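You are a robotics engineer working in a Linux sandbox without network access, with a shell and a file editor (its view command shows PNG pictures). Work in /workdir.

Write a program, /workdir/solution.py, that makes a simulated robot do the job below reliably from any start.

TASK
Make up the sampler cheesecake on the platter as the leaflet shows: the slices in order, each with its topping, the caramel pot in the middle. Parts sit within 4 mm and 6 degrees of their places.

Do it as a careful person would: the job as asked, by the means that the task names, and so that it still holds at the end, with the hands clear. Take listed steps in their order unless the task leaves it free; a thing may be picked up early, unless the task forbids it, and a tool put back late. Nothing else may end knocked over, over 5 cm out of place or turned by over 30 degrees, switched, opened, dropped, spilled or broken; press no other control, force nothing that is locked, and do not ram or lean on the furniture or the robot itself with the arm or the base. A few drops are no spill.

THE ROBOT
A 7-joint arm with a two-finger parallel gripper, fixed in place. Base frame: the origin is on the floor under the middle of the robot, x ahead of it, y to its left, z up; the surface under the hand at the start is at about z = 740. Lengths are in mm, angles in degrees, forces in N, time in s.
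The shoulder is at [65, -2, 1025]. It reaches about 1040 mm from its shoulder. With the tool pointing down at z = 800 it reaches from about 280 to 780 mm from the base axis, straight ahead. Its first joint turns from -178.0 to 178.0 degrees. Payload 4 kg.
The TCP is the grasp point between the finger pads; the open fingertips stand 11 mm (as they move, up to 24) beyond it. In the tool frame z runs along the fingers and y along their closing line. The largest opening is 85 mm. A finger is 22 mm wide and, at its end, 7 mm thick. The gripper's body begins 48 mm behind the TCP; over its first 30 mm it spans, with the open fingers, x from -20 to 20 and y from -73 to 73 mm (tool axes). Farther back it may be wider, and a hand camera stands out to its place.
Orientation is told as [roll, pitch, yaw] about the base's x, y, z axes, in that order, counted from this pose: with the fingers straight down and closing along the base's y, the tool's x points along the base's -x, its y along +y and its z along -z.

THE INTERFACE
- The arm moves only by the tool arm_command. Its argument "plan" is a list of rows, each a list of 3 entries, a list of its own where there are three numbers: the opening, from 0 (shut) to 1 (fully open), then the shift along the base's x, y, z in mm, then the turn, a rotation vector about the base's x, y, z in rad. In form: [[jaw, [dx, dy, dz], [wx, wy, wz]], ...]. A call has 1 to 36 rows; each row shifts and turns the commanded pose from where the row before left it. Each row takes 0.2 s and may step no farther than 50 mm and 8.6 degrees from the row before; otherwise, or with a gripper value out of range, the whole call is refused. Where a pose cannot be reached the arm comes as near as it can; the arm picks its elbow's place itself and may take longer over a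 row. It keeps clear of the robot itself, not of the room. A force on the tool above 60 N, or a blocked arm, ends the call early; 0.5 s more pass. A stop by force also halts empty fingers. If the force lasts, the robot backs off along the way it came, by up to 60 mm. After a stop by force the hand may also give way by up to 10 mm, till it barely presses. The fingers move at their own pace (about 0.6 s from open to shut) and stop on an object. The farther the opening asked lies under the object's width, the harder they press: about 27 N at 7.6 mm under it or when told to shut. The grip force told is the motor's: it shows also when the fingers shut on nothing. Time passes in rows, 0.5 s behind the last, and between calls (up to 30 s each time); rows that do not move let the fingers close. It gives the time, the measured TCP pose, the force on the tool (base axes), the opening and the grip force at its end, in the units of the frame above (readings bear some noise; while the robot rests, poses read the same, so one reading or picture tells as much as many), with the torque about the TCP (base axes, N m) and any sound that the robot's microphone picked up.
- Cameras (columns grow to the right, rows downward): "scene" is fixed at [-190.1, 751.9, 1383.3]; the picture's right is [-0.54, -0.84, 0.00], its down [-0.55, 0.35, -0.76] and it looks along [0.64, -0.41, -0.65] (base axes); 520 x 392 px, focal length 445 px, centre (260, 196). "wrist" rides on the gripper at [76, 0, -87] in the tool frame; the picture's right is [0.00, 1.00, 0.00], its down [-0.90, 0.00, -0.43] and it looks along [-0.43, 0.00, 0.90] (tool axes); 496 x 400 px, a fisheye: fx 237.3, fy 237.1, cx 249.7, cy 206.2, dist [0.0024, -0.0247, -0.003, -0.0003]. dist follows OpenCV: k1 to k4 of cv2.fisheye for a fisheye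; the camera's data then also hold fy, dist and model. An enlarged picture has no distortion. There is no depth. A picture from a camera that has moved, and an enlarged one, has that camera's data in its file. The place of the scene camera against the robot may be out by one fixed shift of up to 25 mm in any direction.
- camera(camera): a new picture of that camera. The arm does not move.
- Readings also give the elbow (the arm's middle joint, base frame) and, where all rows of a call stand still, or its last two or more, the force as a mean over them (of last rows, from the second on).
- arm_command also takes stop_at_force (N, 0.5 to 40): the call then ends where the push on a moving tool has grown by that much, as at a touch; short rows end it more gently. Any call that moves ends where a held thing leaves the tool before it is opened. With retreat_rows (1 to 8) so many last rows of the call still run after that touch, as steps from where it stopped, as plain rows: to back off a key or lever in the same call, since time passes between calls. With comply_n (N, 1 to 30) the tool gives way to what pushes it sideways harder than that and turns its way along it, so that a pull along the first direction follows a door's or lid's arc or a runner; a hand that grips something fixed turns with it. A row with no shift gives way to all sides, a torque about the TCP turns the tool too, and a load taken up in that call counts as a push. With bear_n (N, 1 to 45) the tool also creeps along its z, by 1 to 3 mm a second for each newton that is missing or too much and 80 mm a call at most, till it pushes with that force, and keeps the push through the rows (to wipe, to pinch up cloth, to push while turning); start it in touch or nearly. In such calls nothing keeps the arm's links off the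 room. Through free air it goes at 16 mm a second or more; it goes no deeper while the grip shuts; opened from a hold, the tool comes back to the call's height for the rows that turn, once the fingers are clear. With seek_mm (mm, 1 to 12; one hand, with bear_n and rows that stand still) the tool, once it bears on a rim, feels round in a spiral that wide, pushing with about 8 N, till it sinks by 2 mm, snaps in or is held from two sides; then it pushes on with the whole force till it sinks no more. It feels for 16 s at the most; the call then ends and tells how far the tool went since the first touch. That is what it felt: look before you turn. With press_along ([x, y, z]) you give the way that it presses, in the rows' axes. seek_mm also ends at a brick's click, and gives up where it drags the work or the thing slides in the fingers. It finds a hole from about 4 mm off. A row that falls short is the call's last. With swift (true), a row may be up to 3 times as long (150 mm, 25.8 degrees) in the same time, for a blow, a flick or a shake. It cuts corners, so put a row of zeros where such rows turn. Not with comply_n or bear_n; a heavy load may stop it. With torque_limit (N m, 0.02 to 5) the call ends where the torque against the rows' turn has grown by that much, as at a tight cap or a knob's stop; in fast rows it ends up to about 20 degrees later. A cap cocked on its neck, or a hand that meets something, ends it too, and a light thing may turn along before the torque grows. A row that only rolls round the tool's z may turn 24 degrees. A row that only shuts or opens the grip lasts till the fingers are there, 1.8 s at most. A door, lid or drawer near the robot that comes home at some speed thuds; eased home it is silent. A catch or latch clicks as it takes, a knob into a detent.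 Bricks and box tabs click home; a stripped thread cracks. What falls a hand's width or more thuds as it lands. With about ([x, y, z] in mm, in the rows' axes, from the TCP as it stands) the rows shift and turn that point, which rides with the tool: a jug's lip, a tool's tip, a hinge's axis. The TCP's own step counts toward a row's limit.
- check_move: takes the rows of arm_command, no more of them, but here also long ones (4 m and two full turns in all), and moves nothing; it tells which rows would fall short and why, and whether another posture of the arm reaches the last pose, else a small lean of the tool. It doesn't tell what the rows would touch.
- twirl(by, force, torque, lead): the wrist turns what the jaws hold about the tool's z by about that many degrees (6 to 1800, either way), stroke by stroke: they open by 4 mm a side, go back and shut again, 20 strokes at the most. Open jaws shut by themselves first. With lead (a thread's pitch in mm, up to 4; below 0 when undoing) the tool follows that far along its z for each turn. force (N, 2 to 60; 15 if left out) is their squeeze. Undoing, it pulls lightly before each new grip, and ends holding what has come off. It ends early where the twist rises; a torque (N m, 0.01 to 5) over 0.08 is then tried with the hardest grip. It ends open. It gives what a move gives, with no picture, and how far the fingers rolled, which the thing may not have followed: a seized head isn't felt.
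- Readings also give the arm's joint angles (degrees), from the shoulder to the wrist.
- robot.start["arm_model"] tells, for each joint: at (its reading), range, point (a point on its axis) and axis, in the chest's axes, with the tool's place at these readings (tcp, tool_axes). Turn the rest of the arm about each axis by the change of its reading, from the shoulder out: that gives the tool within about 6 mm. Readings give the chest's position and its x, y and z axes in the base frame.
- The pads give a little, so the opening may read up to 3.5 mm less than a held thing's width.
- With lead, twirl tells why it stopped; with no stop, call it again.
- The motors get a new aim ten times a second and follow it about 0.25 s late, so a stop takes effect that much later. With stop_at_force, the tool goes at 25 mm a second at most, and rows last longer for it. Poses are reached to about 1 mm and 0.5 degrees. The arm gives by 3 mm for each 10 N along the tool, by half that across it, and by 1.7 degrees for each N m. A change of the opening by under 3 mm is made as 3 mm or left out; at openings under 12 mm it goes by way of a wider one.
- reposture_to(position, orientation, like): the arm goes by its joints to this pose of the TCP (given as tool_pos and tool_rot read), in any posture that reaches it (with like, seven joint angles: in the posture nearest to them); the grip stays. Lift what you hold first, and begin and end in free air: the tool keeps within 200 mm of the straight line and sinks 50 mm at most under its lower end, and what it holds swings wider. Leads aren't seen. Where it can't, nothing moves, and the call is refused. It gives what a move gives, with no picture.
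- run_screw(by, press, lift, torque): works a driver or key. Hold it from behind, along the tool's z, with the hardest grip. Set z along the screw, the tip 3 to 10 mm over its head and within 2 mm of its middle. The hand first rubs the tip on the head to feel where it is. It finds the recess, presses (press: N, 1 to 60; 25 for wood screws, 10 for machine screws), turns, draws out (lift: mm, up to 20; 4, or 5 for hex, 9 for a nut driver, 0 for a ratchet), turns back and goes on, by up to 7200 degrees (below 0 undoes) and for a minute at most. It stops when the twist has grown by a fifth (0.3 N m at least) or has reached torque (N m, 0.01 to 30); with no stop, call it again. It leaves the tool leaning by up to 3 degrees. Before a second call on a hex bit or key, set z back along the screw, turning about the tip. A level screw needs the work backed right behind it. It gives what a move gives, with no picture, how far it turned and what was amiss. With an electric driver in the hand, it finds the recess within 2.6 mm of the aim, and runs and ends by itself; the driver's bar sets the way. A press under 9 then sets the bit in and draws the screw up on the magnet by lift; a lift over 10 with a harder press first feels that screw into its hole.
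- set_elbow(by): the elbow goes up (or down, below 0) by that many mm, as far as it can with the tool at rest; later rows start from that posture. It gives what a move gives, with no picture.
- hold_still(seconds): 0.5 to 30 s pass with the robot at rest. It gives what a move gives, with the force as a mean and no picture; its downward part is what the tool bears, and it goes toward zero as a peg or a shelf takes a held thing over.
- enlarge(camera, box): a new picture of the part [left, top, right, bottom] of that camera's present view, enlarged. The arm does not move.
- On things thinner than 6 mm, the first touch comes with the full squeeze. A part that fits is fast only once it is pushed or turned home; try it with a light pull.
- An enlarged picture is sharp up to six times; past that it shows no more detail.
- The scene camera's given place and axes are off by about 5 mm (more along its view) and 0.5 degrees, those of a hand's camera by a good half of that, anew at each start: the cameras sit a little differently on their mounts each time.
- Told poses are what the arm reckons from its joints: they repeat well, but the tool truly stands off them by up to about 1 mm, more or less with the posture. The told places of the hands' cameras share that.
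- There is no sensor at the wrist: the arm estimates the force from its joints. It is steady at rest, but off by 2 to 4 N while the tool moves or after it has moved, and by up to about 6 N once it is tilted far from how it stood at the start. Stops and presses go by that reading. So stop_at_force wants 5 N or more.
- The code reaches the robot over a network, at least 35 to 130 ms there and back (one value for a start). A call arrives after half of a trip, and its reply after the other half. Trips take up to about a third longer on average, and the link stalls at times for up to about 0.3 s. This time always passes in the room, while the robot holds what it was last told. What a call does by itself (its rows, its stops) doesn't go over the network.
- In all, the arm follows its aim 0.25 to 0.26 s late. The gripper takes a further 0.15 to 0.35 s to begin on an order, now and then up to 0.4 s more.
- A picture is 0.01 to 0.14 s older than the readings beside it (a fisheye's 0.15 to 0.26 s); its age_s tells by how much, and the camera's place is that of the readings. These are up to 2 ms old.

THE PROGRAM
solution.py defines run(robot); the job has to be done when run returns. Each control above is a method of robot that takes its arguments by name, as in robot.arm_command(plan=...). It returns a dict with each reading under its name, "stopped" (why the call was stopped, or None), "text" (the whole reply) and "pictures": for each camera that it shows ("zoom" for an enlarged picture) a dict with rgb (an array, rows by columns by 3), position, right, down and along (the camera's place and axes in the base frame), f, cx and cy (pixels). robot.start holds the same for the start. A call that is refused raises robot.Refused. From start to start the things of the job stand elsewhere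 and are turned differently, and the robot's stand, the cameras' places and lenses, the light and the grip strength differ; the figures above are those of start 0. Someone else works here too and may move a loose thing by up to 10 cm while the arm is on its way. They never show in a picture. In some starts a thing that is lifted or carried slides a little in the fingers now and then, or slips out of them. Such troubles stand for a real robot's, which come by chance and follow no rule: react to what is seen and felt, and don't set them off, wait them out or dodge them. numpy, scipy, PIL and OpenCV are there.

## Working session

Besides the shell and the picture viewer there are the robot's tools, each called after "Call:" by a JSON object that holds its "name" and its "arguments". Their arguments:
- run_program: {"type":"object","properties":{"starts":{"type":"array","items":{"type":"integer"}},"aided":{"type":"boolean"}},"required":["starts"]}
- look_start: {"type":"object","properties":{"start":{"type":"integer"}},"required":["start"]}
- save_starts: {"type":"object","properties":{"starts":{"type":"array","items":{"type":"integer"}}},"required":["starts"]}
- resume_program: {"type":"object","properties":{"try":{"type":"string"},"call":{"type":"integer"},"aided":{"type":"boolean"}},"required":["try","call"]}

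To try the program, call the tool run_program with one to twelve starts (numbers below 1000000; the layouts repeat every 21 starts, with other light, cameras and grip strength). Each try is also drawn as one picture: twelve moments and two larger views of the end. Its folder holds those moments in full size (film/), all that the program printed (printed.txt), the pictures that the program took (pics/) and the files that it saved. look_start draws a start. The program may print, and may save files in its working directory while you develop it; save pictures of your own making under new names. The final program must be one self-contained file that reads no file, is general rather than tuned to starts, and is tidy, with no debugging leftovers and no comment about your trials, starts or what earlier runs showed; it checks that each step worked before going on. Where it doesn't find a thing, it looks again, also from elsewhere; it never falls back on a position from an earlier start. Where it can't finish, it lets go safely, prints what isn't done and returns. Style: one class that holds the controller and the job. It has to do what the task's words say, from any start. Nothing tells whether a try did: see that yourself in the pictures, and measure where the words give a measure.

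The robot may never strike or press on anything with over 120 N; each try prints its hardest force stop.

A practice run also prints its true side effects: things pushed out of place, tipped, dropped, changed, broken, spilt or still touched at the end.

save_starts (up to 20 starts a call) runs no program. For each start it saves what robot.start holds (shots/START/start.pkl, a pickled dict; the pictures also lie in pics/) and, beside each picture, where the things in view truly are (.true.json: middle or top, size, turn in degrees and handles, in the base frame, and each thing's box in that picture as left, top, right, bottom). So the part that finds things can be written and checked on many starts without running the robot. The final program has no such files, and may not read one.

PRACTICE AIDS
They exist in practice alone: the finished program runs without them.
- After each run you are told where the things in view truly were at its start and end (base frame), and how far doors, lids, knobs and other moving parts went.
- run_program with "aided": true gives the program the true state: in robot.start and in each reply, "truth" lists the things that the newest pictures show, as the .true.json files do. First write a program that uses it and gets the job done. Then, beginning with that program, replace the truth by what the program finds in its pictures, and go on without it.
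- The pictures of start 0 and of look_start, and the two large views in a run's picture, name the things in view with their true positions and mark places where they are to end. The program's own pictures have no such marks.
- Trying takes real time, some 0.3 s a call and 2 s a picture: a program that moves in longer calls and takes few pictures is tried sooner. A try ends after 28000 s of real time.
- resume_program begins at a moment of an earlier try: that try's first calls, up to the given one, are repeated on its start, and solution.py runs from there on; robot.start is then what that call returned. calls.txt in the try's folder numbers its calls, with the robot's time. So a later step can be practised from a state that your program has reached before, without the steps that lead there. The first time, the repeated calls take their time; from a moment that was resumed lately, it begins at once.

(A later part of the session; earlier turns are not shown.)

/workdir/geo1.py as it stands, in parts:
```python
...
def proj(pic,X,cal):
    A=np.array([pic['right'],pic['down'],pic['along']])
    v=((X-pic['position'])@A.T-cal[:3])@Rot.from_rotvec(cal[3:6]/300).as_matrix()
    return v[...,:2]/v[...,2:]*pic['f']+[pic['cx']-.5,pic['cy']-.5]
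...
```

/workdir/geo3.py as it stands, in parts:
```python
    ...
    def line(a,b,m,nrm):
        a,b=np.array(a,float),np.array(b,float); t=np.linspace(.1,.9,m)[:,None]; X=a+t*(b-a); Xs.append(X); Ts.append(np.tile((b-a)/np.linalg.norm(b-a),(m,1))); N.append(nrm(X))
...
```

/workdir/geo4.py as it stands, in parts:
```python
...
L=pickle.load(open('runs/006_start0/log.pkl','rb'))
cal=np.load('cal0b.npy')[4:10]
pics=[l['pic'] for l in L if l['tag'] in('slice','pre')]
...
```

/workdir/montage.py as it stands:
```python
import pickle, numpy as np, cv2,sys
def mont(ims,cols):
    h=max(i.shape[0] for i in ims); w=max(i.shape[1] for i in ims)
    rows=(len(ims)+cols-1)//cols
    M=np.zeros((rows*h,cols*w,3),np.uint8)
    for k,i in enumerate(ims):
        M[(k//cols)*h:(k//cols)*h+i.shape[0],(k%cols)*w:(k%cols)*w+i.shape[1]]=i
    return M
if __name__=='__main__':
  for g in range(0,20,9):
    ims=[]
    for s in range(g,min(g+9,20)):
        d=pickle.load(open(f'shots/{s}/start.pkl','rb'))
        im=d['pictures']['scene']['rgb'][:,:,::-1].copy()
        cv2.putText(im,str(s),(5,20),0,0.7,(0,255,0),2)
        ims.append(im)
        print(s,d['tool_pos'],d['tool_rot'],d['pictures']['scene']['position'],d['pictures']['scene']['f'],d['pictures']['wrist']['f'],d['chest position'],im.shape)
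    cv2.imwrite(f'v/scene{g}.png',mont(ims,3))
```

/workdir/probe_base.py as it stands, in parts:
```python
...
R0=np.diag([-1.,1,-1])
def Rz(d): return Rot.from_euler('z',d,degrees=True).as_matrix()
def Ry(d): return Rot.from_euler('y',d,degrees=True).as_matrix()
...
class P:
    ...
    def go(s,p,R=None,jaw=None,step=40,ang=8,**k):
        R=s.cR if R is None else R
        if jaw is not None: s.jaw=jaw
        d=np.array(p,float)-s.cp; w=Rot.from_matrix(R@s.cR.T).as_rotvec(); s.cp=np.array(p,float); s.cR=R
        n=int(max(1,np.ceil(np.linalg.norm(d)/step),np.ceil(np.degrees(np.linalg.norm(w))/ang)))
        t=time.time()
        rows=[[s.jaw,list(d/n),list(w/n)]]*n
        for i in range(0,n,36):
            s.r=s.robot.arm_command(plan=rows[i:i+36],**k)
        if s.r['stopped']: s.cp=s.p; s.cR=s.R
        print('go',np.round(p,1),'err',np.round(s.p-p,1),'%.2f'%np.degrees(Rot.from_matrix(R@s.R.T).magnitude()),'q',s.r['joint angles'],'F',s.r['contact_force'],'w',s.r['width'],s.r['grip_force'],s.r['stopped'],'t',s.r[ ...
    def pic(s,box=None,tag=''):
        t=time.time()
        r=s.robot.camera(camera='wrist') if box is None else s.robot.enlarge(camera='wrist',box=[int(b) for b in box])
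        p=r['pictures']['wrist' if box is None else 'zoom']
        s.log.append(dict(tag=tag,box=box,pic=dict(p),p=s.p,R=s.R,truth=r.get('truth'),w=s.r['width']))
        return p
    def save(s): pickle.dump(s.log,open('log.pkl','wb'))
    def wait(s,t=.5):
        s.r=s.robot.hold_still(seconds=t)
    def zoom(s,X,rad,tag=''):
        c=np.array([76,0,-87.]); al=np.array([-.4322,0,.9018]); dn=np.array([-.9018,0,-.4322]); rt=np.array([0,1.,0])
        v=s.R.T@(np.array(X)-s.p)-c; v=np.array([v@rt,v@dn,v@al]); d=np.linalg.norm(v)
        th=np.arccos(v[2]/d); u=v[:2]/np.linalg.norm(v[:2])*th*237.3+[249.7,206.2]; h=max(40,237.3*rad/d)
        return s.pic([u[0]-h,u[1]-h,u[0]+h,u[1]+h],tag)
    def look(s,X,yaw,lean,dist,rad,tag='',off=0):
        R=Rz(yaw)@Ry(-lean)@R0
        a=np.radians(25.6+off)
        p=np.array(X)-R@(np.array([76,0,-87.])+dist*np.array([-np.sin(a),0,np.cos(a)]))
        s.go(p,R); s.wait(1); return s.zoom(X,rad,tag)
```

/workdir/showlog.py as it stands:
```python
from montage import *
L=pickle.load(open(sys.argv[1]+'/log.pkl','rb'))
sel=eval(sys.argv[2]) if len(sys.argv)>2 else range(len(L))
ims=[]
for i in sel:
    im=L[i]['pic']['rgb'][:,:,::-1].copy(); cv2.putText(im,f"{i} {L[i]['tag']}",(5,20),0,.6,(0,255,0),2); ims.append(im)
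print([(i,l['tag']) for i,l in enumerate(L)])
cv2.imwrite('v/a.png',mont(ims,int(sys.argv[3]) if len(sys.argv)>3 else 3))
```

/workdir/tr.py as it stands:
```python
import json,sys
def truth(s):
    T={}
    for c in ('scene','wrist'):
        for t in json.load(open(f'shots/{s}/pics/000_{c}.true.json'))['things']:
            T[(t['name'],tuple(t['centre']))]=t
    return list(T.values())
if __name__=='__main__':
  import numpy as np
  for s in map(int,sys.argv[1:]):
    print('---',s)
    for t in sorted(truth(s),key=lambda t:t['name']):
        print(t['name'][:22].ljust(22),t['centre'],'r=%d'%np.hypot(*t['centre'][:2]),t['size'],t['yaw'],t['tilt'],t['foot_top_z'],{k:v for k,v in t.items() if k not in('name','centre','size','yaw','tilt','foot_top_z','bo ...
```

View /workdir/v/a.png

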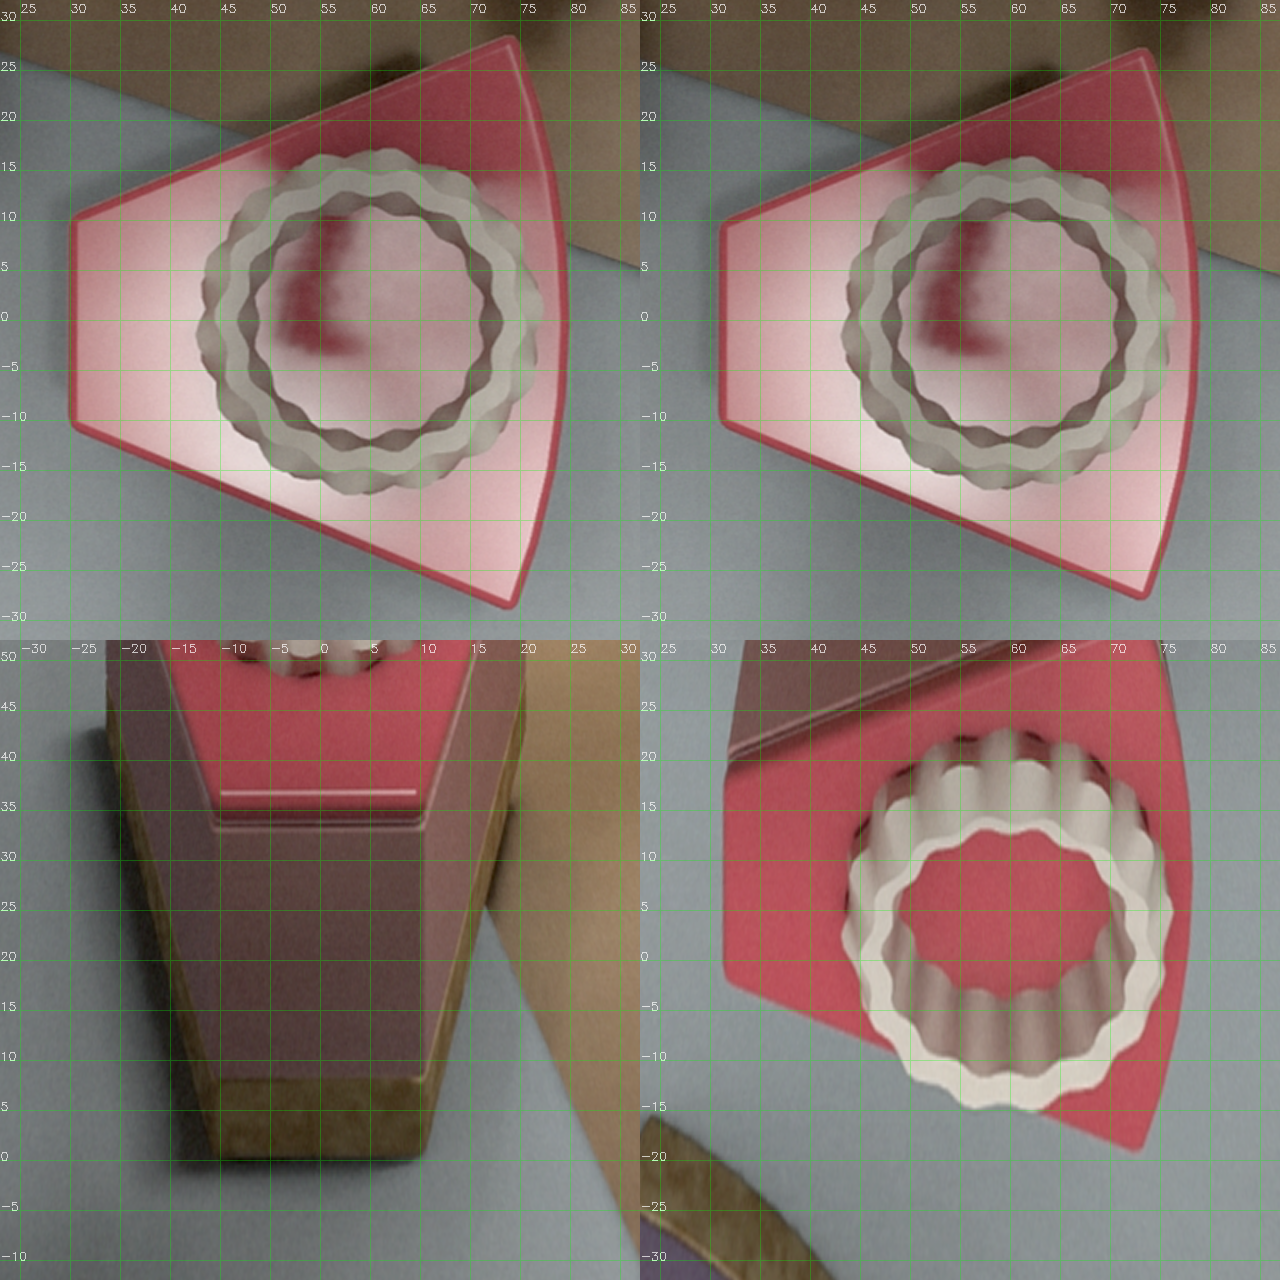

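```bash
cd /workdir; cat probe_base.py > solution.py; cat >> solution.py <<'E'
def run(robot):
    s=P(robot)
    for name,X,yaws in (('truffle',(598,303,761),(-45,-100)),('blackberry',(649,338,761),(-45,-90)),('pot',(704,242,775),(-45,-90)),('strawberry',(716,125,753),(-45,-100)),('meringue',(611,45,753),(-60,-120)),('lying',(428,238,750),(-150,-210))):
        X=np.array(X,float); rad=40 if name=='pot' else 15
        for yaw in yaws:
            s.go(s.cp*[1,1,0]+[0,0,900])
            s.look(X,yaw,25,300,rad,name,off=18) if name!='lying' else s.look(X,yaw,10,200,rad,name)
        s.go(s.cp*[1,1,0]+[0,0,900])
        s.look(X,-150,-15,190,rad,name)
    s.go([520,60,850],Rz(-150)@R0)
    for w in (21,50):
        s.go([520,60,775],jaw=w/85); s.wait(1); s.zoom(s.p+[0,0,-10],45,'fing')
        for z in np.arange(767,758,-1.):
            s.go([520,60,z]); s.wait(.5); print(z,s.r['tool_pos'],s.r['contact_force'])
            if s.r['contact_force'][2]>6: break
    s.go([520,60,850]); s.save()
E
```

```text
(no output)
```

Call:
{"name": "run_program", "arguments": {"starts": [0], "aided": true}}

```text
start 0: the program ran to its end; ended at 138 s after 116 calls; force stops 0; side effects: none; picture: runs/007_start0/film.png
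truly, at the start (base frame, mm): ribbed platter middle [464.0, 384.0, 748.0], turned -41.0 degrees; strawberry cheesecake slice middle [302.0, 449.0, 771.0], turned -116.0 degrees; lemon cheesecake slice middle [112.0, 502.0, 771.0], turned -170.0 degrees; chocolate cheesecake slice middle [324.0, 719.0, 771.0], turned 163.0 degrees; blackberry cheesecake slice middle [169.0, 613.0, 761.0], turned 102.0 degrees; strawberry cheesecake slice middle [285.0, 611.0, 771.0], turned 135.0 degrees; lemon cheesecake slice middle [413.0, 607.0, 771.0], turned 135.0 degrees; chocolate cheesecake slice middle [157.0, 414.0, 767.0], turned 125.0 degrees; blackberry cheesecake slice middle [214.0, 536.0, 771.0], turned -77.0 degrees; meringue middle [735.0, 299.0, 763.0], turned -55.0 degrees; truffle middle [428.0, 238.0, 750.0], turned -153.0 degrees; strawberry middle [716.0, 125.0, 753.0], turned -39.0 degrees; truffle middle [598.0, 303.0, 761.0], turned -102.0 degrees; blackberry middle [649.0, 338.0, 761.0], turned 79.0 degrees; caramel pot middle [704.0, 242.0, 775.0], turned 55.0 degrees; slice board middle [286.0, 548.0, 745.0], turned -45.0 degrees
truly, at the end (base frame, mm): ribbed platter middle [464.0, 384.0, 748.0], turned -41.0 degrees; strawberry cheesecake slice middle [302.0, 449.0, 771.0], turned -116.0 degrees; lemon cheesecake slice middle [112.0, 502.0, 771.0], turned -170.0 degrees; chocolate cheesecake slice middle [324.0, 719.0, 771.0], turned 163.0 degrees; blackberry cheesecake slice middle [169.0, 613.0, 761.0], turned 102.0 degrees; strawberry cheesecake slice middle [285.0, 611.0, 771.0], turned 135.0 degrees; lemon cheesecake slice middle [413.0, 607.0, 771.0], turned 135.0 degrees; chocolate cheesecake slice middle [157.0, 414.0, 767.0], turned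 125.0 degrees; blackberry cheesecake slice middle [214.0, 536.0, 771.0], turned -77.0 degrees; strawberry middle [666.0, 72.0, 753.0], turned -161.0 degrees; meringue middle [735.0, 299.0, 763.0], turned -54.0 degrees; truffle middle [428.0, 238.0, 750.0], turned -153.0 degrees; blackberry middle [584.0, 151.0, 761.0], turned 94.0 degrees; strawberry middle [716.0, 125.0, 753.0], turned -39.0 degrees; meringue middle [611.0, 45.0, 753.0], turned -42.0 degrees; truffle middle [598.0, 303.0, 761.0], turned -102.0 degrees
520.  60. 761.] err [-87.8 -32.7 -50.6] 31.09 q [25.0, 45.3, 15.8, 129.9, -9.9, -1.7, 53.4] F [1.7, -0.2, -0.9] w 20.7 0.0 None t 113.2 
761.0 [432.1, 27.3, 710.5] [1.6, -0.1, -0.9]
go [520.  60. 760.] err [-87.6 -32.9 -50.4] 31.07 q [24.9, 45.5, 15.7, 129.9, -9.9, -1.8, 53.4] F [1.6, -0.2, -1.2] w 20.7 0.1 None t 115.0 
760.0 [432.3, 27.1, 709.6] [1.6, -0.2, -1.2]
go [520.  60. 759.] err [-87.7 -32.5 -50.5] 31.09 q [24.9, 45.7, 15.7, 129.9, -9.9, -2.0, 53.4] F [1.6, -0.2, -0.6] w 20.7 0.2 None t 116.8 
759.0 [432.2, 27.6, 708.5] [1.5, -0.1, -0.6]
go [520  60 775] err [-87.7 -32.4 -50. ] 31.07 q [26.0, 42.9, 17.1, 130.0, -9.5, 0.8, 53.5] F [2.3, -2.0, -2.2] w 49.9 0.1 None t 119.2 
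go [520.  60. 767.] err [-87.9 -32.9 -50.1] 31.09 q [25.4, 44.2, 16.4, 130.0, -9.5, -0.6, 53.3] F [1.1, -0.7, -1.4] w 49.9 0.0 None t 121.6 
767.0 [432.0, 27.0, 716.2] [1.4, -0.6, -1.0]
go [520.  60. 766.] err [-88.  -33.  -49.8] 31.09 q [25.3, 44.4, 16.3, 130.0, -9.5, -0.8, 53.3] F [1.3, -0.6, -1.1] w 49.5 0.1 None t 123.4 
766.0 [431.9, 26.9, 715.1] [2.3, -1.0, -1.7]
go [520.  60. 765.] err [-88.  -33.  -50.9] 31.09 q [25.2, 44.7, 16.1, 130.0, -9.6, -1.1, 53.3] F [1.6, -1.3, -1.0] w 49.5 0.1 None t 125.2 
765.0 [432.1, 27.0, 714.2] [1.8, -1.3, -1.0]
go [520.  60. 764.] err [-88.1 -33.2 -50.8] 31.09 q [25.1, 44.9, 16.1, 130.0, -9.6, -1.2, 53.2] F [1.6, -1.8, -1.4] w 49.5 0.1 None t 127.1 
764.0 [431.9, 26.8, 713.3] [1.5, -1.7, -1.5]
go [520.  60. 763.] err [-88.  -32.9 -50.8] 31.09 q [25.1, 45.0, 16.0, 130.0, -9.6, -1.4, 53.2] F [1.7, -1.4, -0.6] w 49.5 0.0 None t 128.9 
763.0 [432.0, 27.1, 712.3] [1.7, -1.4, -0.6]
go [520.  60. 762.] err [-88.  -33.  -50.9] 31.09 q [25.0, 45.2, 15.9, 130.0, -9.6, -1.6, 53.2] F [1.6, -0.6, -0.7] w 49.5 0.1 None t 130.7 
762.0 [432.0, 27.0, 711.2] [1.6, -0.6, -0.6]
go [520.  60. 761.] err [-87.8 -33.1 -50.7] 31.07 q [25.0, 45.4, 15.8, 130.0, -9.6, -1.7, 53.2] F [1.6, -0.3, -1.2] w 49.5 0.1 None t 132.6 
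761.0 [432.1, 26.9, 710.4] [1.5, -0.1, -1.2]
go [520.  60. 760.] err [-87.7 -33.  -50.6] 31.07 q [24.9, 45.5, 15.7, 130.0, -9.6, -1.9, 53.1] F [1.5, 0.0, -1.6] w 49.5 0.1 None t 134.4 
760.0 [432.2, 27.0, 709.4] [1.6, -0.1, -1.6]
go [520.  60. 759.] err [-87.8 -33.  -50.6] 31.07 q [24.8, 45.7, 15.6, 129.9, -9.6, -2.0, 53.1] F [1.3, 0.5, -2.1] w 49.5 0.0 None t 136.2 
759.0 [432.1, 27.0, 708.4] [1.3, 0.6, -2.0]
go [520  60 850] err [-88.9 -33.1 -50.5] 31.06 q [31.8, 30.8, 24.8, 128.9, -6.0, 14.6, 52.8] F [1.5, -0.5, -1.5] w 49.9 0.2 None t 138.4
```

```bash
cd /workdir; head -42 runs/007_start0/printed.txt | cut -c1-120 | grep -v 'err \[[ -]*[01]\.' ; python3 showlog.py runs/007_start0 "[0,1,3,4,6,8,9,10,12,13,15,17]" 4
```

```text
go [628.2 474.  823.7] err [-80.1 -25.6  38.8] 28.49 q [52.5, 79.4, 24.5, 2.4, -1.8, 111.0, 62.8] F [1.1, -0.8, -1.3] w 
go [628.2 474.  900. ] err [-80.7 -26.7 -26.5] 28.53 q [52.3, 79.0, 24.6, 1.2, -1.8, 112.4, 63.1] F [1.4, -1.1, -2.6] w 
go [584.2 295.  844.1] err [-80.9 -27.2 -26. ] 28.47 q [60.9, 39.1, 31.4, 109.5, -14.9, 19.8, 29.3] F [1.6, 0.1, -2.3] w
go [584.2 295.  900. ] err [-80.6 -26.7 -25.7] 28.57 q [64.1, 33.4, 35.8, 106.6, -11.2, 28.7, 27.6] F [2.7, 0.4, -2.6] w
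go [526.2 460.8 823.7] err [-79.8 -26.8 -25.8] 28.93 q [68.3, 48.9, 12.9, 87.1, 22.4, 40.6, 87.0] F [3.6, -0.8, -2.2] w 
go [526.2 460.8 900. ] err [-79.7 -28.2 -25.6] 28.72 q [66.8, 41.7, 10.7, 84.3, 22.1, 49.7, 90.7] F [2.6, -0.5, -2.5] w 
go [649.  511.7 823.7] err [-86.3 -31.4 -22.2] 31.11 q [54.0, 84.1, 17.7, 2.7, 5.9, 101.8, 71.0] F [1.5, -0.8, -2.1] w 8
go [649.  511.7 900. ] err [-88.2 -33.  -51.3] 31.29 q [54.1, 80.8, 30.1, 1.4, -5.8, 105.7, 72.7] F [2.8, -0.3, -3.6] w 
go [635.2 330.  844.1] err [-88.7 -32.7 -51.6] 31.08 q [62.0, 47.6, 34.8, 100.4, -23.0, 22.3, 35.8] F [2.6, -0.1, -1.9] 
go [635.2 330.  900. ] err [-87.6 -33.  -50.8] 31.34 q [65.1, 42.6, 40.2, 98.4, -21.0, 30.2, 35.8] F [2.8, -0.9, -3.4] w
go [581.2 364.8 837.7] err [-88.8 -33.1 -50.4] 31.25 q [61.3, 44.9, 18.5, 101.6, 20.8, 24.4, 98.6] F [3.1, -1.5, -2.3] w
go [581.2 364.8 900. ] err [-87.7 -33.6 -50.1] 31.09 q [60.7, 37.9, 17.7, 99.5, 19.2, 32.8, 103.0] F [2.6, -1.8, -2.5] w
go [704.  415.7 837.7] err [-88.1 -32.9 -51.5] 31.29 q [52.2, 70.2, 23.8, 40.6, 2.0, 75.3, 77.8] F [2.6, -1.7, -1.3] w 8
go [704.  415.7 900. ] err [-88.4 -33.  -50.4] 31.44 q [51.7, 65.9, 23.4, 37.9, 3.0, 81.5, 79.7] F [3.5, -0.1, -2.6] w 8
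go [690.2 234.  858.1] err [-87.3 -32.9 -50.8] 30.92 q [44.1, 43.6, 27.3, 101.1, -19.5, 19.7, 46.5] F [2.9, -0.9, -2.4] 
go [690.2 234.  900. ] err [-87.9 -33.2 -50.8] 31.13 q [46.0, 39.6, 30.2, 99.5, -17.0, 25.6, 45.3] F [2.1, -1.5, -2.9] w
go [593.2 247.8 815.7] err [-87.8 -32.6 -50.6] 31.29 q [52.7, 43.4, 22.5, 116.4, 30.0, 7.0, 98.7] F [3.2, -0.2, -2.1] w 
go [593.2 247.8 900. ] err [-87.5 -32.8 -50.2] 31.33 q [48.5, 31.3, 16.2, 113.7, 27.4, 21.3, 105.9] F [3.5, -1.1, -2.5] 
go [746.2 296.  815.7] err [-87.  -33.  -50.7] 30.96 q [42.3, 68.1, 21.9, 49.6, 3.9, 68.6, 76.3] F [1.4, -0.5, -0.9] w 8
go [746.2 296.  900. ] err [-87.3 -32.7 -51.1] 31.25 q [42.5, 62.0, 23.4, 47.2, 3.6, 76.3, 79.7] F [2.1, -0.6, -3.1] w 8
go [702.2 117.  836.1] err [-86.7 -32.8 -50. ] 31.07 q [22.8, 42.3, 15.6, 107.0, -17.8, 10.3, 60.0] F [1.6, -0.9, -2.4] 
go [702.2 117.  900. ] err [-86.8 -32.6 -49.5] 31.29 q [27.0, 35.4, 21.7, 104.9, -17.4, 20.1, 60.2] F [3.6, 0.2, -2.9] w
go [524.2 195.4 815.7] err [-87.6 -32.8 -50.2] 31.35 q [62.5, 42.2, 31.3, 127.5, 24.3, 5.2, 87.0] F [2.0, -1.5, -3.3] w 
go [524.2 195.4 900. ] err [-87.4 -33.6 -50.1] 31.14 q [62.4, 27.8, 30.3, 124.6, 23.0, 21.1, 93.7] F [2.0, -2.4, -3.7] w
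go [697.8 195.4 815.7] err [-87.2 -34.1 -50.5] 31.29 q [42.3, 62.7, 31.2, 67.5, -5.0, 63.4, 69.3] F [1.2, -0.3, -1.3] w 
go [697.8 195.4 900. ] err [-87.6 -33.2 -50.4] 31.24 q [42.7, 55.8, 32.7, 65.2, -3.4, 71.8, 71.3] F [0.8, -0.3, -3.0] w 
go [597.2  37.  836.1] err [-87.7 -32.8 -49.9] 31.50 q [3.7, 34.4, 1.5, 128.9, -20.7, -6.9, 74.9] F [2.4, 0.2, -2.6] w 8
go [597.2  37.  900. ] err [-87.2 -33.4 -49.6] 31.43 q [12.0, 24.4, 12.5, 126.4, -19.9, 7.0, 74.2] F [1.6, 0.9, -2.9] w 
go [450.9 251.2 840.1] err [-87.7 -32.6 -50.7] 31.07 q [72.1, 42.7, 40.3, 112.7, -20.6, 42.2, 37.2] F [0.1, -1.3, -1.5] 
go [450.9 251.2 900. ] err [-87.3 -32.8 -49.2] 31.01 q [74.9, 35.6, 44.2, 110.2, -14.9, 50.9, 34.3] F [0.5, -0.5, -1.6] 
go [450.9 224.8 840.1] err [-87.9 -33.  -50.8] 31.02 q [65.2, 47.9, 50.4, 109.5, -37.6, 58.2, 4.1] F [-1.1, -1.3, 0.5] w
go [450.9 224.8 900. ] err [-87.3 -32.8 -50.6] 31.29 q [68.7, 41.9, 55.8, 107.0, -31.9, 65.6, 0.8] F [-0.8, 0.1, 0.2] w 
go [414.2 230.  833.1] err [-87.6 -32.5 -49.9] 31.61 q [77.8, 34.8, 30.8, 142.9, -26.1, -6.6, 29.3] F [2.9, -0.3, -1.7] 
go [520  60 850] err [-88.4 -33.5 -50.6] 31.18 q [32.4, 31.0, 25.7, 128.8, -7.5, 14.6, 54.2] F [1.2, -1.0, -2.3] w 85.0 
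go [520  60 775] err [-87.9 -32.3 -50.5] 31.09 q [26.0, 43.0, 17.1, 130.0, -9.8, 0.8, 53.8] F [1.5, -0.8, -2.4] w 20.7 0
go [520.  60. 767.] err [-87.7 -32.8 -50.4] 31.09 q [25.4, 44.4, 16.4, 130.0, -9.9, -0.7, 53.6] F [1.5, -1.0, -2.2] w 20
767.0 [432.0, 27.2, 716.5] [1.4, -0.8, -1.9]
go [520.  60. 766.] err [-87.9 -32.9 -50.7] 31.09 q [25.3, 44.5, 16.2, 130.0, -9.9, -0.9, 53.6] F [2.3, -0.7, -1.5] w 20
766.0 [432.2, 27.2, 715.5] [2.2, -0.7, -1.5]
[(0, 'truffle'), (1, 'truffle'), (2, 'truffle'), (3, 'blackberry'), (4, 'blackberry'), (5, 'blackberry'), (6, 'pot'), (7, 'pot'), (8, 'pot'), (9, 'strawberry'), (10, 'strawberry'), (11, 'strawberry'), (12, 'meringue'), (13, 'meringue'), (14, 'meringue'), (15, 'lying'), (16, 'lying'), (17, 'lying'), (18, 'fing'), (19, 'fing')]
```

View /workdir/v/a.png

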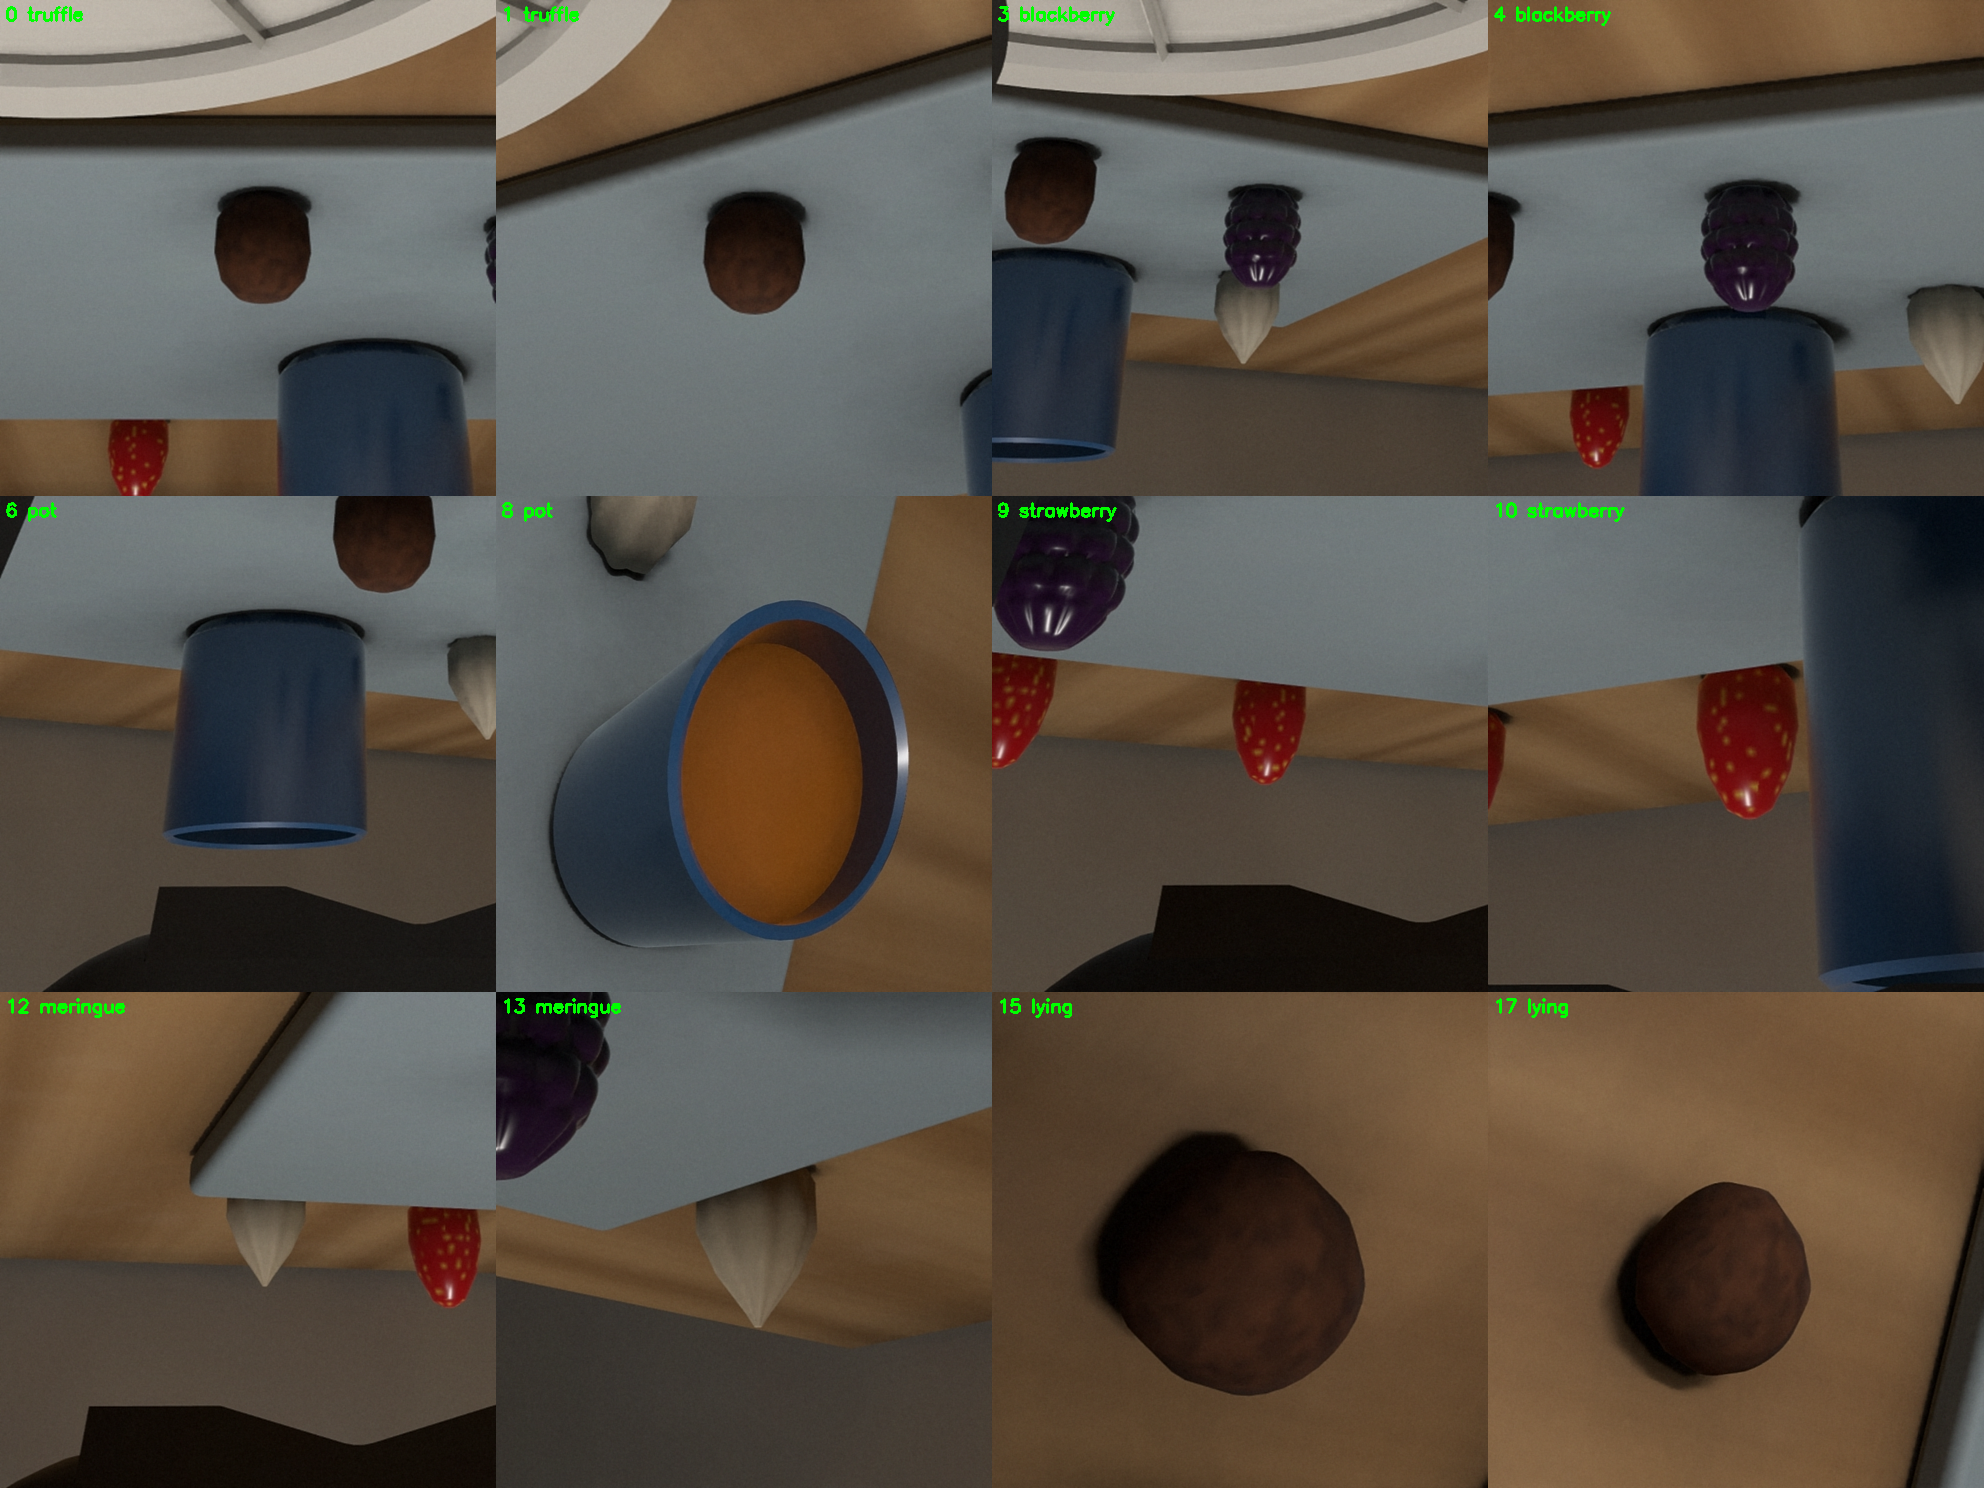

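```bash
cd /workdir; cat > geo5.py <<'E'
from geo1 import *
L=pickle.load(open('runs/007_start0/log.pkl','rb'))
cal=np.load('cal0b.npy')[4:10]
def rect(pic,c,ra,rb,s=14,st=5):
    v=c-pic['position']; el=np.degrees(np.arctan2(-v[2],np.hypot(*v[:2]))); v[2]=0; v/=np.linalg.norm(v); a=np.cross(v,[0,0,1])
    A,B=np.meshgrid(np.arange(ra[0],ra[1],1/s),np.arange(rb[1],rb[0],-1/s))
    X=c+A[...,None]*a+B[...,None]*np.array([0,0,1])
    u=proj(pic,X,cal).astype('f'); im=cv2.remap(np.clip(255*(pic['rgb'][:,:,::-1]/255.)**.6,0,255).astype(np.uint8),u[...,0],u[...,1],cv2.INTER_CUBIC)
    ov=im.copy()
    for v in range(-100,100,st):
        if ra[0]<v<ra[1]: cv2.line(ov,(int((v-ra[0])*s),0),(int((v-ra[0])*s),999),(0,255,0),1); cv2.putText(im,str(v),(int((v-ra[0])*s),12),0,.4,(255,255,255))
        if rb[0]<v<rb[1]: cv2.line(ov,(0,int((rb[1]-v)*s)),(999,int((rb[1]-v)*s)),(0,255,0),1); cv2.putText(im,str(v),(0,int((rb[1]-v)*s)),0,.4,(255,255,255))
    cv2.putText(im,'el %.0f'%el,(20,40),0,.6,(255,255,255))
    return cv2.addWeighted(im,.7,ov,.3,0)
A=lambda *a:np.array(a,float)
g=((-17,17),(-4,30))
ims=[rect(L[6]['pic'],A(598,303,751.7),*g),rect(L[1]['pic'],A(598,303,751.7),*g),rect(L[4]['pic'],A(649,338,751.7),*g),rect(L[10]['pic'],A(716,125,741.7),*g),rect(L[13]['pic'],A(611,45,741.7),*g),rect(L[6]['pic'],A(704,242,751.7),(-34,34),(-8,60),7)]
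cv2.imwrite('v/a.png',mont(ims,3))
E
python3 geo5.py
```

```text
(no output)
```

View /workdir/v/a.png

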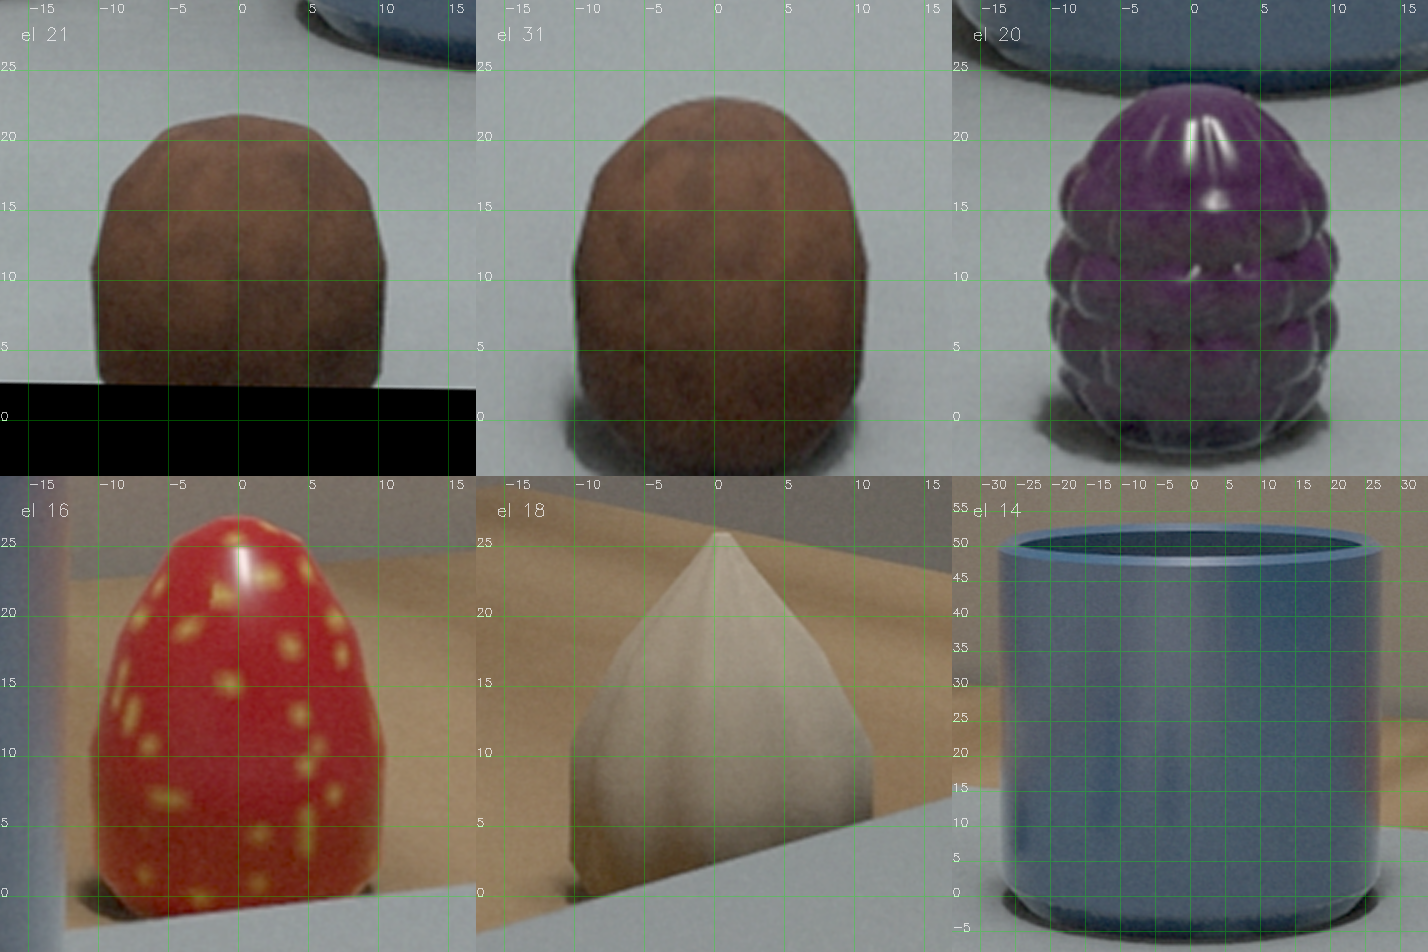

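```bash
cd /workdir; python3 - <<'E'
from tr import truth
import numpy as np
A=[];B=[]
for s in range(40):
    T=truth(s); pl=np.array([t for t in T if 'platter' in t['name']][0]['centre'][:2]); e=pl-[60,0]; e/=np.linalg.norm(e); n=np.array([-e[1],e[0]])
    for t in T:
        d=np.array(t['centre'][:2])-pl
        if 'board' in t['name'] or 'platter' in t['name']: continue
        (A if 'slice' in t['name'] else B).append([d@e,d@n])
print(np.min(A,0),np.max(A,0),np.min(B,0),np.max(B,0))
# far slices: lean needed
for s in range(21):
    for t in truth(s):
        if 'cheesecake' in t['name']:
            d=np.array(t['centre'][:2])-[60,0]; r=np.linalg.norm(d)
            if r>715:
                for lean in range(40):
                    w=np.array([r-309.5*np.sin(np.radians(lean)),t['centre'][2]+15+309.5*np.cos(np.radians(lean))-1025])
                    if np.linalg.norm(w)<728: break
                print(s,t['name'][:6],int(r),'lean',lean,'angle closing vs reach',int((t['yaw']-np.degrees(np.arctan2(d[1],d[0]))+90)%180-90),'tilt',t['tilt'])
E
cat probe_base.py > solution.py; python3 - <<'E'
s=open('/workdir/probe_base.py').read()
s=s.replace("if s.r['stopped']:","if s.r['stopped'] or np.linalg.norm(s.p-s.cp)>4:")
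s+='''    def pose(s,p,R,like):
        e=Rot.from_matrix(R@R0).as_euler('xyz',degrees=True)
        s.r=s.robot.reposture_to(position=list(map(float,p)),orientation=list(e),like=like); s.cp=np.array(p,float); s.cR=R
        print('repost',np.round(s.p-p,1),s.r['joint angles'],s.r['time'],s.r['stopped'])
'''
open('/workdir/probe_base.py','w').write(s)
E
cat probe_base.py > solution.py; cat >> solution.py <<'E'
def run(robot):
    s=P(robot)
    pl=np.array([t for t in robot.start['truth'] if 'platter' in t['name']][0]['centre'])
    az=np.degrees(np.arctan2(pl[1],pl[0]-60)); F=Rz(az)
    def station(side):
        R=Rz(az+180)@Ry(25)@R0
        cam=pl*[1,1,0]+F@[-70,side,1150]
        return cam-R@[76,0,-87],R
    s.go(s.p*[1,1,0]+[0,0,1100])
    s.pose(*station(0),[az,0,0,90,0,60,0])
    for side in (0,260,-260):
        s.go(*station(side)); s.wait(.5); s.pic(tag='fish')
        for a in (-290,0,290):
            if abs(a-side)<400: s.zoom(pl+F@[0,a,0],210,'survey')
    r=robot.check_move(plan=[[1,list(F@[600,0,0]),[0,0,0]],[1,list(F@[-600,0,0]),[0,0,0]],[1,[0,0,0],[0,0,3.5]]]); print({k:v for k,v in r.items() if k!='truth'})
    r=robot.check_move(plan=[[1,[0,0,10],[0,0,0]]]); print({k:v for k,v in r.items() if k!='truth'})
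    s.go([520,60,900],Rz(-150)@R0)
    if abs(pl[0]-464)<1:
      for w in (21,50):
        s.go([520,60,775],jaw=w/85); s.wait(1); s.zoom(s.p+[0,0,-10],45,'fing')
        for z in np.arange(767,757,-1.):
            s.go([520,60,z]); s.wait(.5); print(z,s.r['tool_pos'],s.r['contact_force'])
            if s.r['contact_force'][2]>6: break
    s.go([520,60,850]); s.save()
E
```

```text
[-274.70928836   95.17074692] [171.94466257 394.29977747] [-264.11921013 -411.26871174] [229.95941487 -81.02198456]
0 chocol 765 lean 8 angle closing vs reach -86 tilt 0
1 chocol 735 lean 3 angle closing vs reach -44 tilt 0
5 chocol 734 lean 2 angle closing vs reach -38 tilt 0
5 lemon  731 lean 2 angle closing vs reach -36 tilt 0
6 chocol 746 lean 5 angle closing vs reach -8 tilt 0
6 lemon  715 lean 0 angle closing vs reach 78 tilt 0
7 chocol 749 lean 5 angle closing vs reach 67 tilt 17
7 strawb 774 lean 10 angle closing vs reach 45 tilt 26
8 chocol 731 lean 2 angle closing vs reach 68 tilt 0
8 lemon  719 lean 0 angle closing vs reach 65 tilt 0
9 chocol 754 lean 6 angle closing vs reach 19 tilt 0
10 chocol 755 lean 6 angle closing vs reach 8 tilt 17
11 blackb 746 lean 4 angle closing vs reach -85 tilt 0
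12 chocol 776 lean 10 angle closing vs reach -32 tilt 17
13 chocol 783 lean 11 angle closing vs reach -11 tilt 0
13 lemon  731 lean 2 angle closing vs reach -81 tilt 0
14 chocol 821 lean 18 angle closing vs reach 38 tilt 0
15 chocol 818 lean 18 angle closing vs reach 19 tilt 0
15 strawb 738 lean 3 angle closing vs reach 15 tilt 0
17 lemon  722 lean 0 angle closing vs reach -73 tilt 0
19 chocol 725 lean 1 angle closing vs reach -66 tilt 0
```

Call:
{"name": "run_program", "arguments": {"starts": [0], "aided": true}}

```text
start 0: the program ran to its end; ended at 59 s after 62 calls; force stops 0; side effects: none; picture: runs/008_start0/film.png
truly, at the start (base frame, mm): ribbed platter middle [464.0, 384.0, 748.0], turned -41.0 degrees; strawberry cheesecake slice middle [302.0, 449.0, 771.0], turned -116.0 degrees; lemon cheesecake slice middle [112.0, 502.0, 771.0], turned -170.0 degrees; chocolate cheesecake slice middle [324.0, 719.0, 771.0], turned 163.0 degrees; blackberry cheesecake slice middle [169.0, 613.0, 761.0], turned 102.0 degrees; strawberry cheesecake slice middle [285.0, 611.0, 771.0], turned 135.0 degrees; lemon cheesecake slice middle [413.0, 607.0, 771.0], turned 135.0 degrees; chocolate cheesecake slice middle [157.0, 414.0, 767.0], turned 125.0 degrees; blackberry cheesecake slice middle [214.0, 536.0, 771.0], turned -77.0 degrees; meringue middle [735.0, 299.0, 763.0], turned -55.0 degrees; truffle middle [428.0, 238.0, 750.0], turned -153.0 degrees; strawberry middle [716.0, 125.0, 753.0], turned -39.0 degrees; truffle middle [598.0, 303.0, 761.0], turned -102.0 degrees; blackberry middle [649.0, 338.0, 761.0], turned 79.0 degrees; caramel pot middle [704.0, 242.0, 775.0], turned 55.0 degrees; slice board middle [286.0, 548.0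, 745.0], turned -45.0 degrees
truly, at the end (base frame, mm): ribbed platter middle [464.0, 384.0, 748.0], turned -41.0 degrees; strawberry cheesecake slice middle [302.0, 449.0, 771.0], turned -116.0 degrees; lemon cheesecake slice middle [112.0, 502.0, 771.0], turned -170.0 degrees; chocolate cheesecake slice middle [324.0, 719.0, 771.0], turned 163.0 degrees; blackberry cheesecake slice middle [169.0, 613.0, 761.0], turned 102.0 degrees; strawberry cheesecake slice middle [285.0, 611.0, 771.0], turned 135.0 degrees; lemon cheesecake slice middle [413.0, 607.0, 771.0], turned 135.0 degrees; chocolate cheesecake slice middle [157.0, 414.0, 767.0], turned 125.0 degrees; blackberry cheesecake slice middle [214.0, 536.0, 771.0], turned -77.0 degrees; strawberry middle [666.0, 72.0, 753.0], turned -161.0 degrees; meringue middle [735.0, 299.0, 763.0], turned -55.0 degrees; truffle middle [428.0, 238.0, 750.0], turned -153.0 degrees; blackberry middle [540.0, 156.0, 761.0], turned 118.0 degrees; strawberry middle [716.0, 125.0, 753.0], turned -39.0 degrees; meringue middle [611.0, 45.0, 753.0], turned -42.0 degrees; truffle middle [598.0, 303.0, 761.0], turned -102.0 degrees
1.1 0.5 1.2] 0.30 q [12.4, 43.0, 7.7, 102.7, -9.2, 35.0, 30.5] F [0.6, 0.3, 1.7] w 20.7 0.1 None t 32.1 
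763.0 [521.1, 60.5, 764.2] [1.2, 0.1, 2.0]
go [520.  60. 762.] err [1.1 0.4 2.2] 0.20 q [12.3, 43.0, 7.7, 102.8, -9.2, 34.8, 30.6] F [1.0, 1.1, 4.4] w 20.7 0.2 None t 33.9 
762.0 [521.1, 60.4, 764.2] [0.9, 1.2, 4.3]
go [520.  60. 761.] err [1.1 0.4 3.2] 0.22 q [12.3, 43.0, 7.7, 102.7, -9.2, 34.8, 30.6] F [0.3, 1.1, 6.6] w 20.7 0.0 None t 35.8 
761.0 [521.1, 60.4, 764.2] [0.3, 1.1, 6.4]
go [520  60 775] err [ 0.2 -0.1  0.1] 0.20 q [12.5, 41.6, 7.8, 102.7, -8.9, 36.2, 30.4] F [2.2, 0.3, -1.0] w 49.9 0.0 None t 38.1 
go [520.  60. 767.] err [0.6 0.  0.1] 0.20 q [12.3, 42.6, 7.6, 102.8, -9.0, 35.2, 30.5] F [1.0, 1.6, 0.3] w 49.9 0.1 None t 40.5 
767.0 [520.7, 59.9, 767.2] [1.0, 1.6, 0.3]
go [520.  60. 766.] err [0.6 0.1 0.1] 0.20 q [12.3, 42.7, 7.6, 102.8, -9.0, 35.0, 30.5] F [1.1, 0.9, 0.3] w 49.5 0.0 None t 42.3 
766.0 [520.7, 60.1, 766.3] [1.1, 1.0, 0.3]
go [520.  60. 765.] err [0.5 0.1 0.1] 0.20 q [12.3, 42.8, 7.6, 102.8, -9.0, 34.9, 30.5] F [0.9, 0.0, -0.3] w 49.5 0.0 None t 44.1 
765.0 [520.6, 60.2, 765.3] [1.0, 0.0, -0.4]
go [520.  60. 764.] err [0.6 0.  0.4] 0.20 q [12.2, 42.9, 7.5, 102.9, -9.0, 34.8, 30.5] F [0.4, -0.1, -0.1] w 49.5 0.1 None t 46.0 
764.0 [520.7, 60.0, 764.6] [0.3, 0.0, -0.2]
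go [520.  60. 763.] err [0.7 0.  0.2] 0.20 q [12.2, 43.0, 7.5, 102.9, -9.1, 34.7, 30.5] F [1.0, 0.6, -0.5] w 49.5 0.1 None t 47.8 
763.0 [520.8, 60.0, 763.4] [1.1, 0.6, -0.4]
go [520.  60. 762.] err [0.6 0.2 0.3] 0.20 q [12.2, 43.1, 7.5, 102.9, -9.1, 34.5, 30.5] F [0.5, 0.5, -0.6] w 49.5 0.0 None t 49.6 
762.0 [520.6, 60.2, 762.4] [0.4, 0.6, -0.5]
go [520.  60. 761.] err [0.7 0.2 0.2] 0.20 q [12.2, 43.3, 7.5, 102.9, -9.1, 34.4, 30.6] F [0.6, 0.2, -0.5] w 49.5 0.0 None t 51.4 
761.0 [520.7, 60.2, 761.3] [0.6, 0.3, -0.5]
go [520.  60. 760.] err [1.  0.2 1. ] 0.22 q [12.2, 43.3, 7.4, 102.9, -9.1, 34.4, 30.6] F [0.8, 0.4, 0.5] w 49.9 0.0 None t 53.2 
760.0 [521.0, 60.2, 761.0] [1.4, 0.6, 1.1]
go [520.  60. 759.] err [1.  0.2 2. ] 0.20 q [12.2, 43.3, 7.4, 102.8, -9.1, 34.4, 30.6] F [0.4, 0.4, 4.0] w 49.9 0.0 None t 55.1 
759.0 [521.0, 60.2, 761.0] [0.4, 0.5, 3.9]
go [520.  60. 758.] err [1.  0.2 2.9] 0.22 q [12.2, 43.3, 7.4, 102.8, -9.1, 34.4, 30.6] F [-0.2, 0.4, 5.9] w 49.9 0.8 None t 56.9 
758.0 [521.0, 60.2, 760.9] [-0.1, 0.4, 5.9]
go [520  60 850] err [ 0.6 -0.2  0.7] 0.22 q [14.1, 33.8, 10.3, 99.5, -7.8, 47.3, 29.6] F [0.8, -0.2, -1.4] w 49.9 0.0 None t 59.3
```

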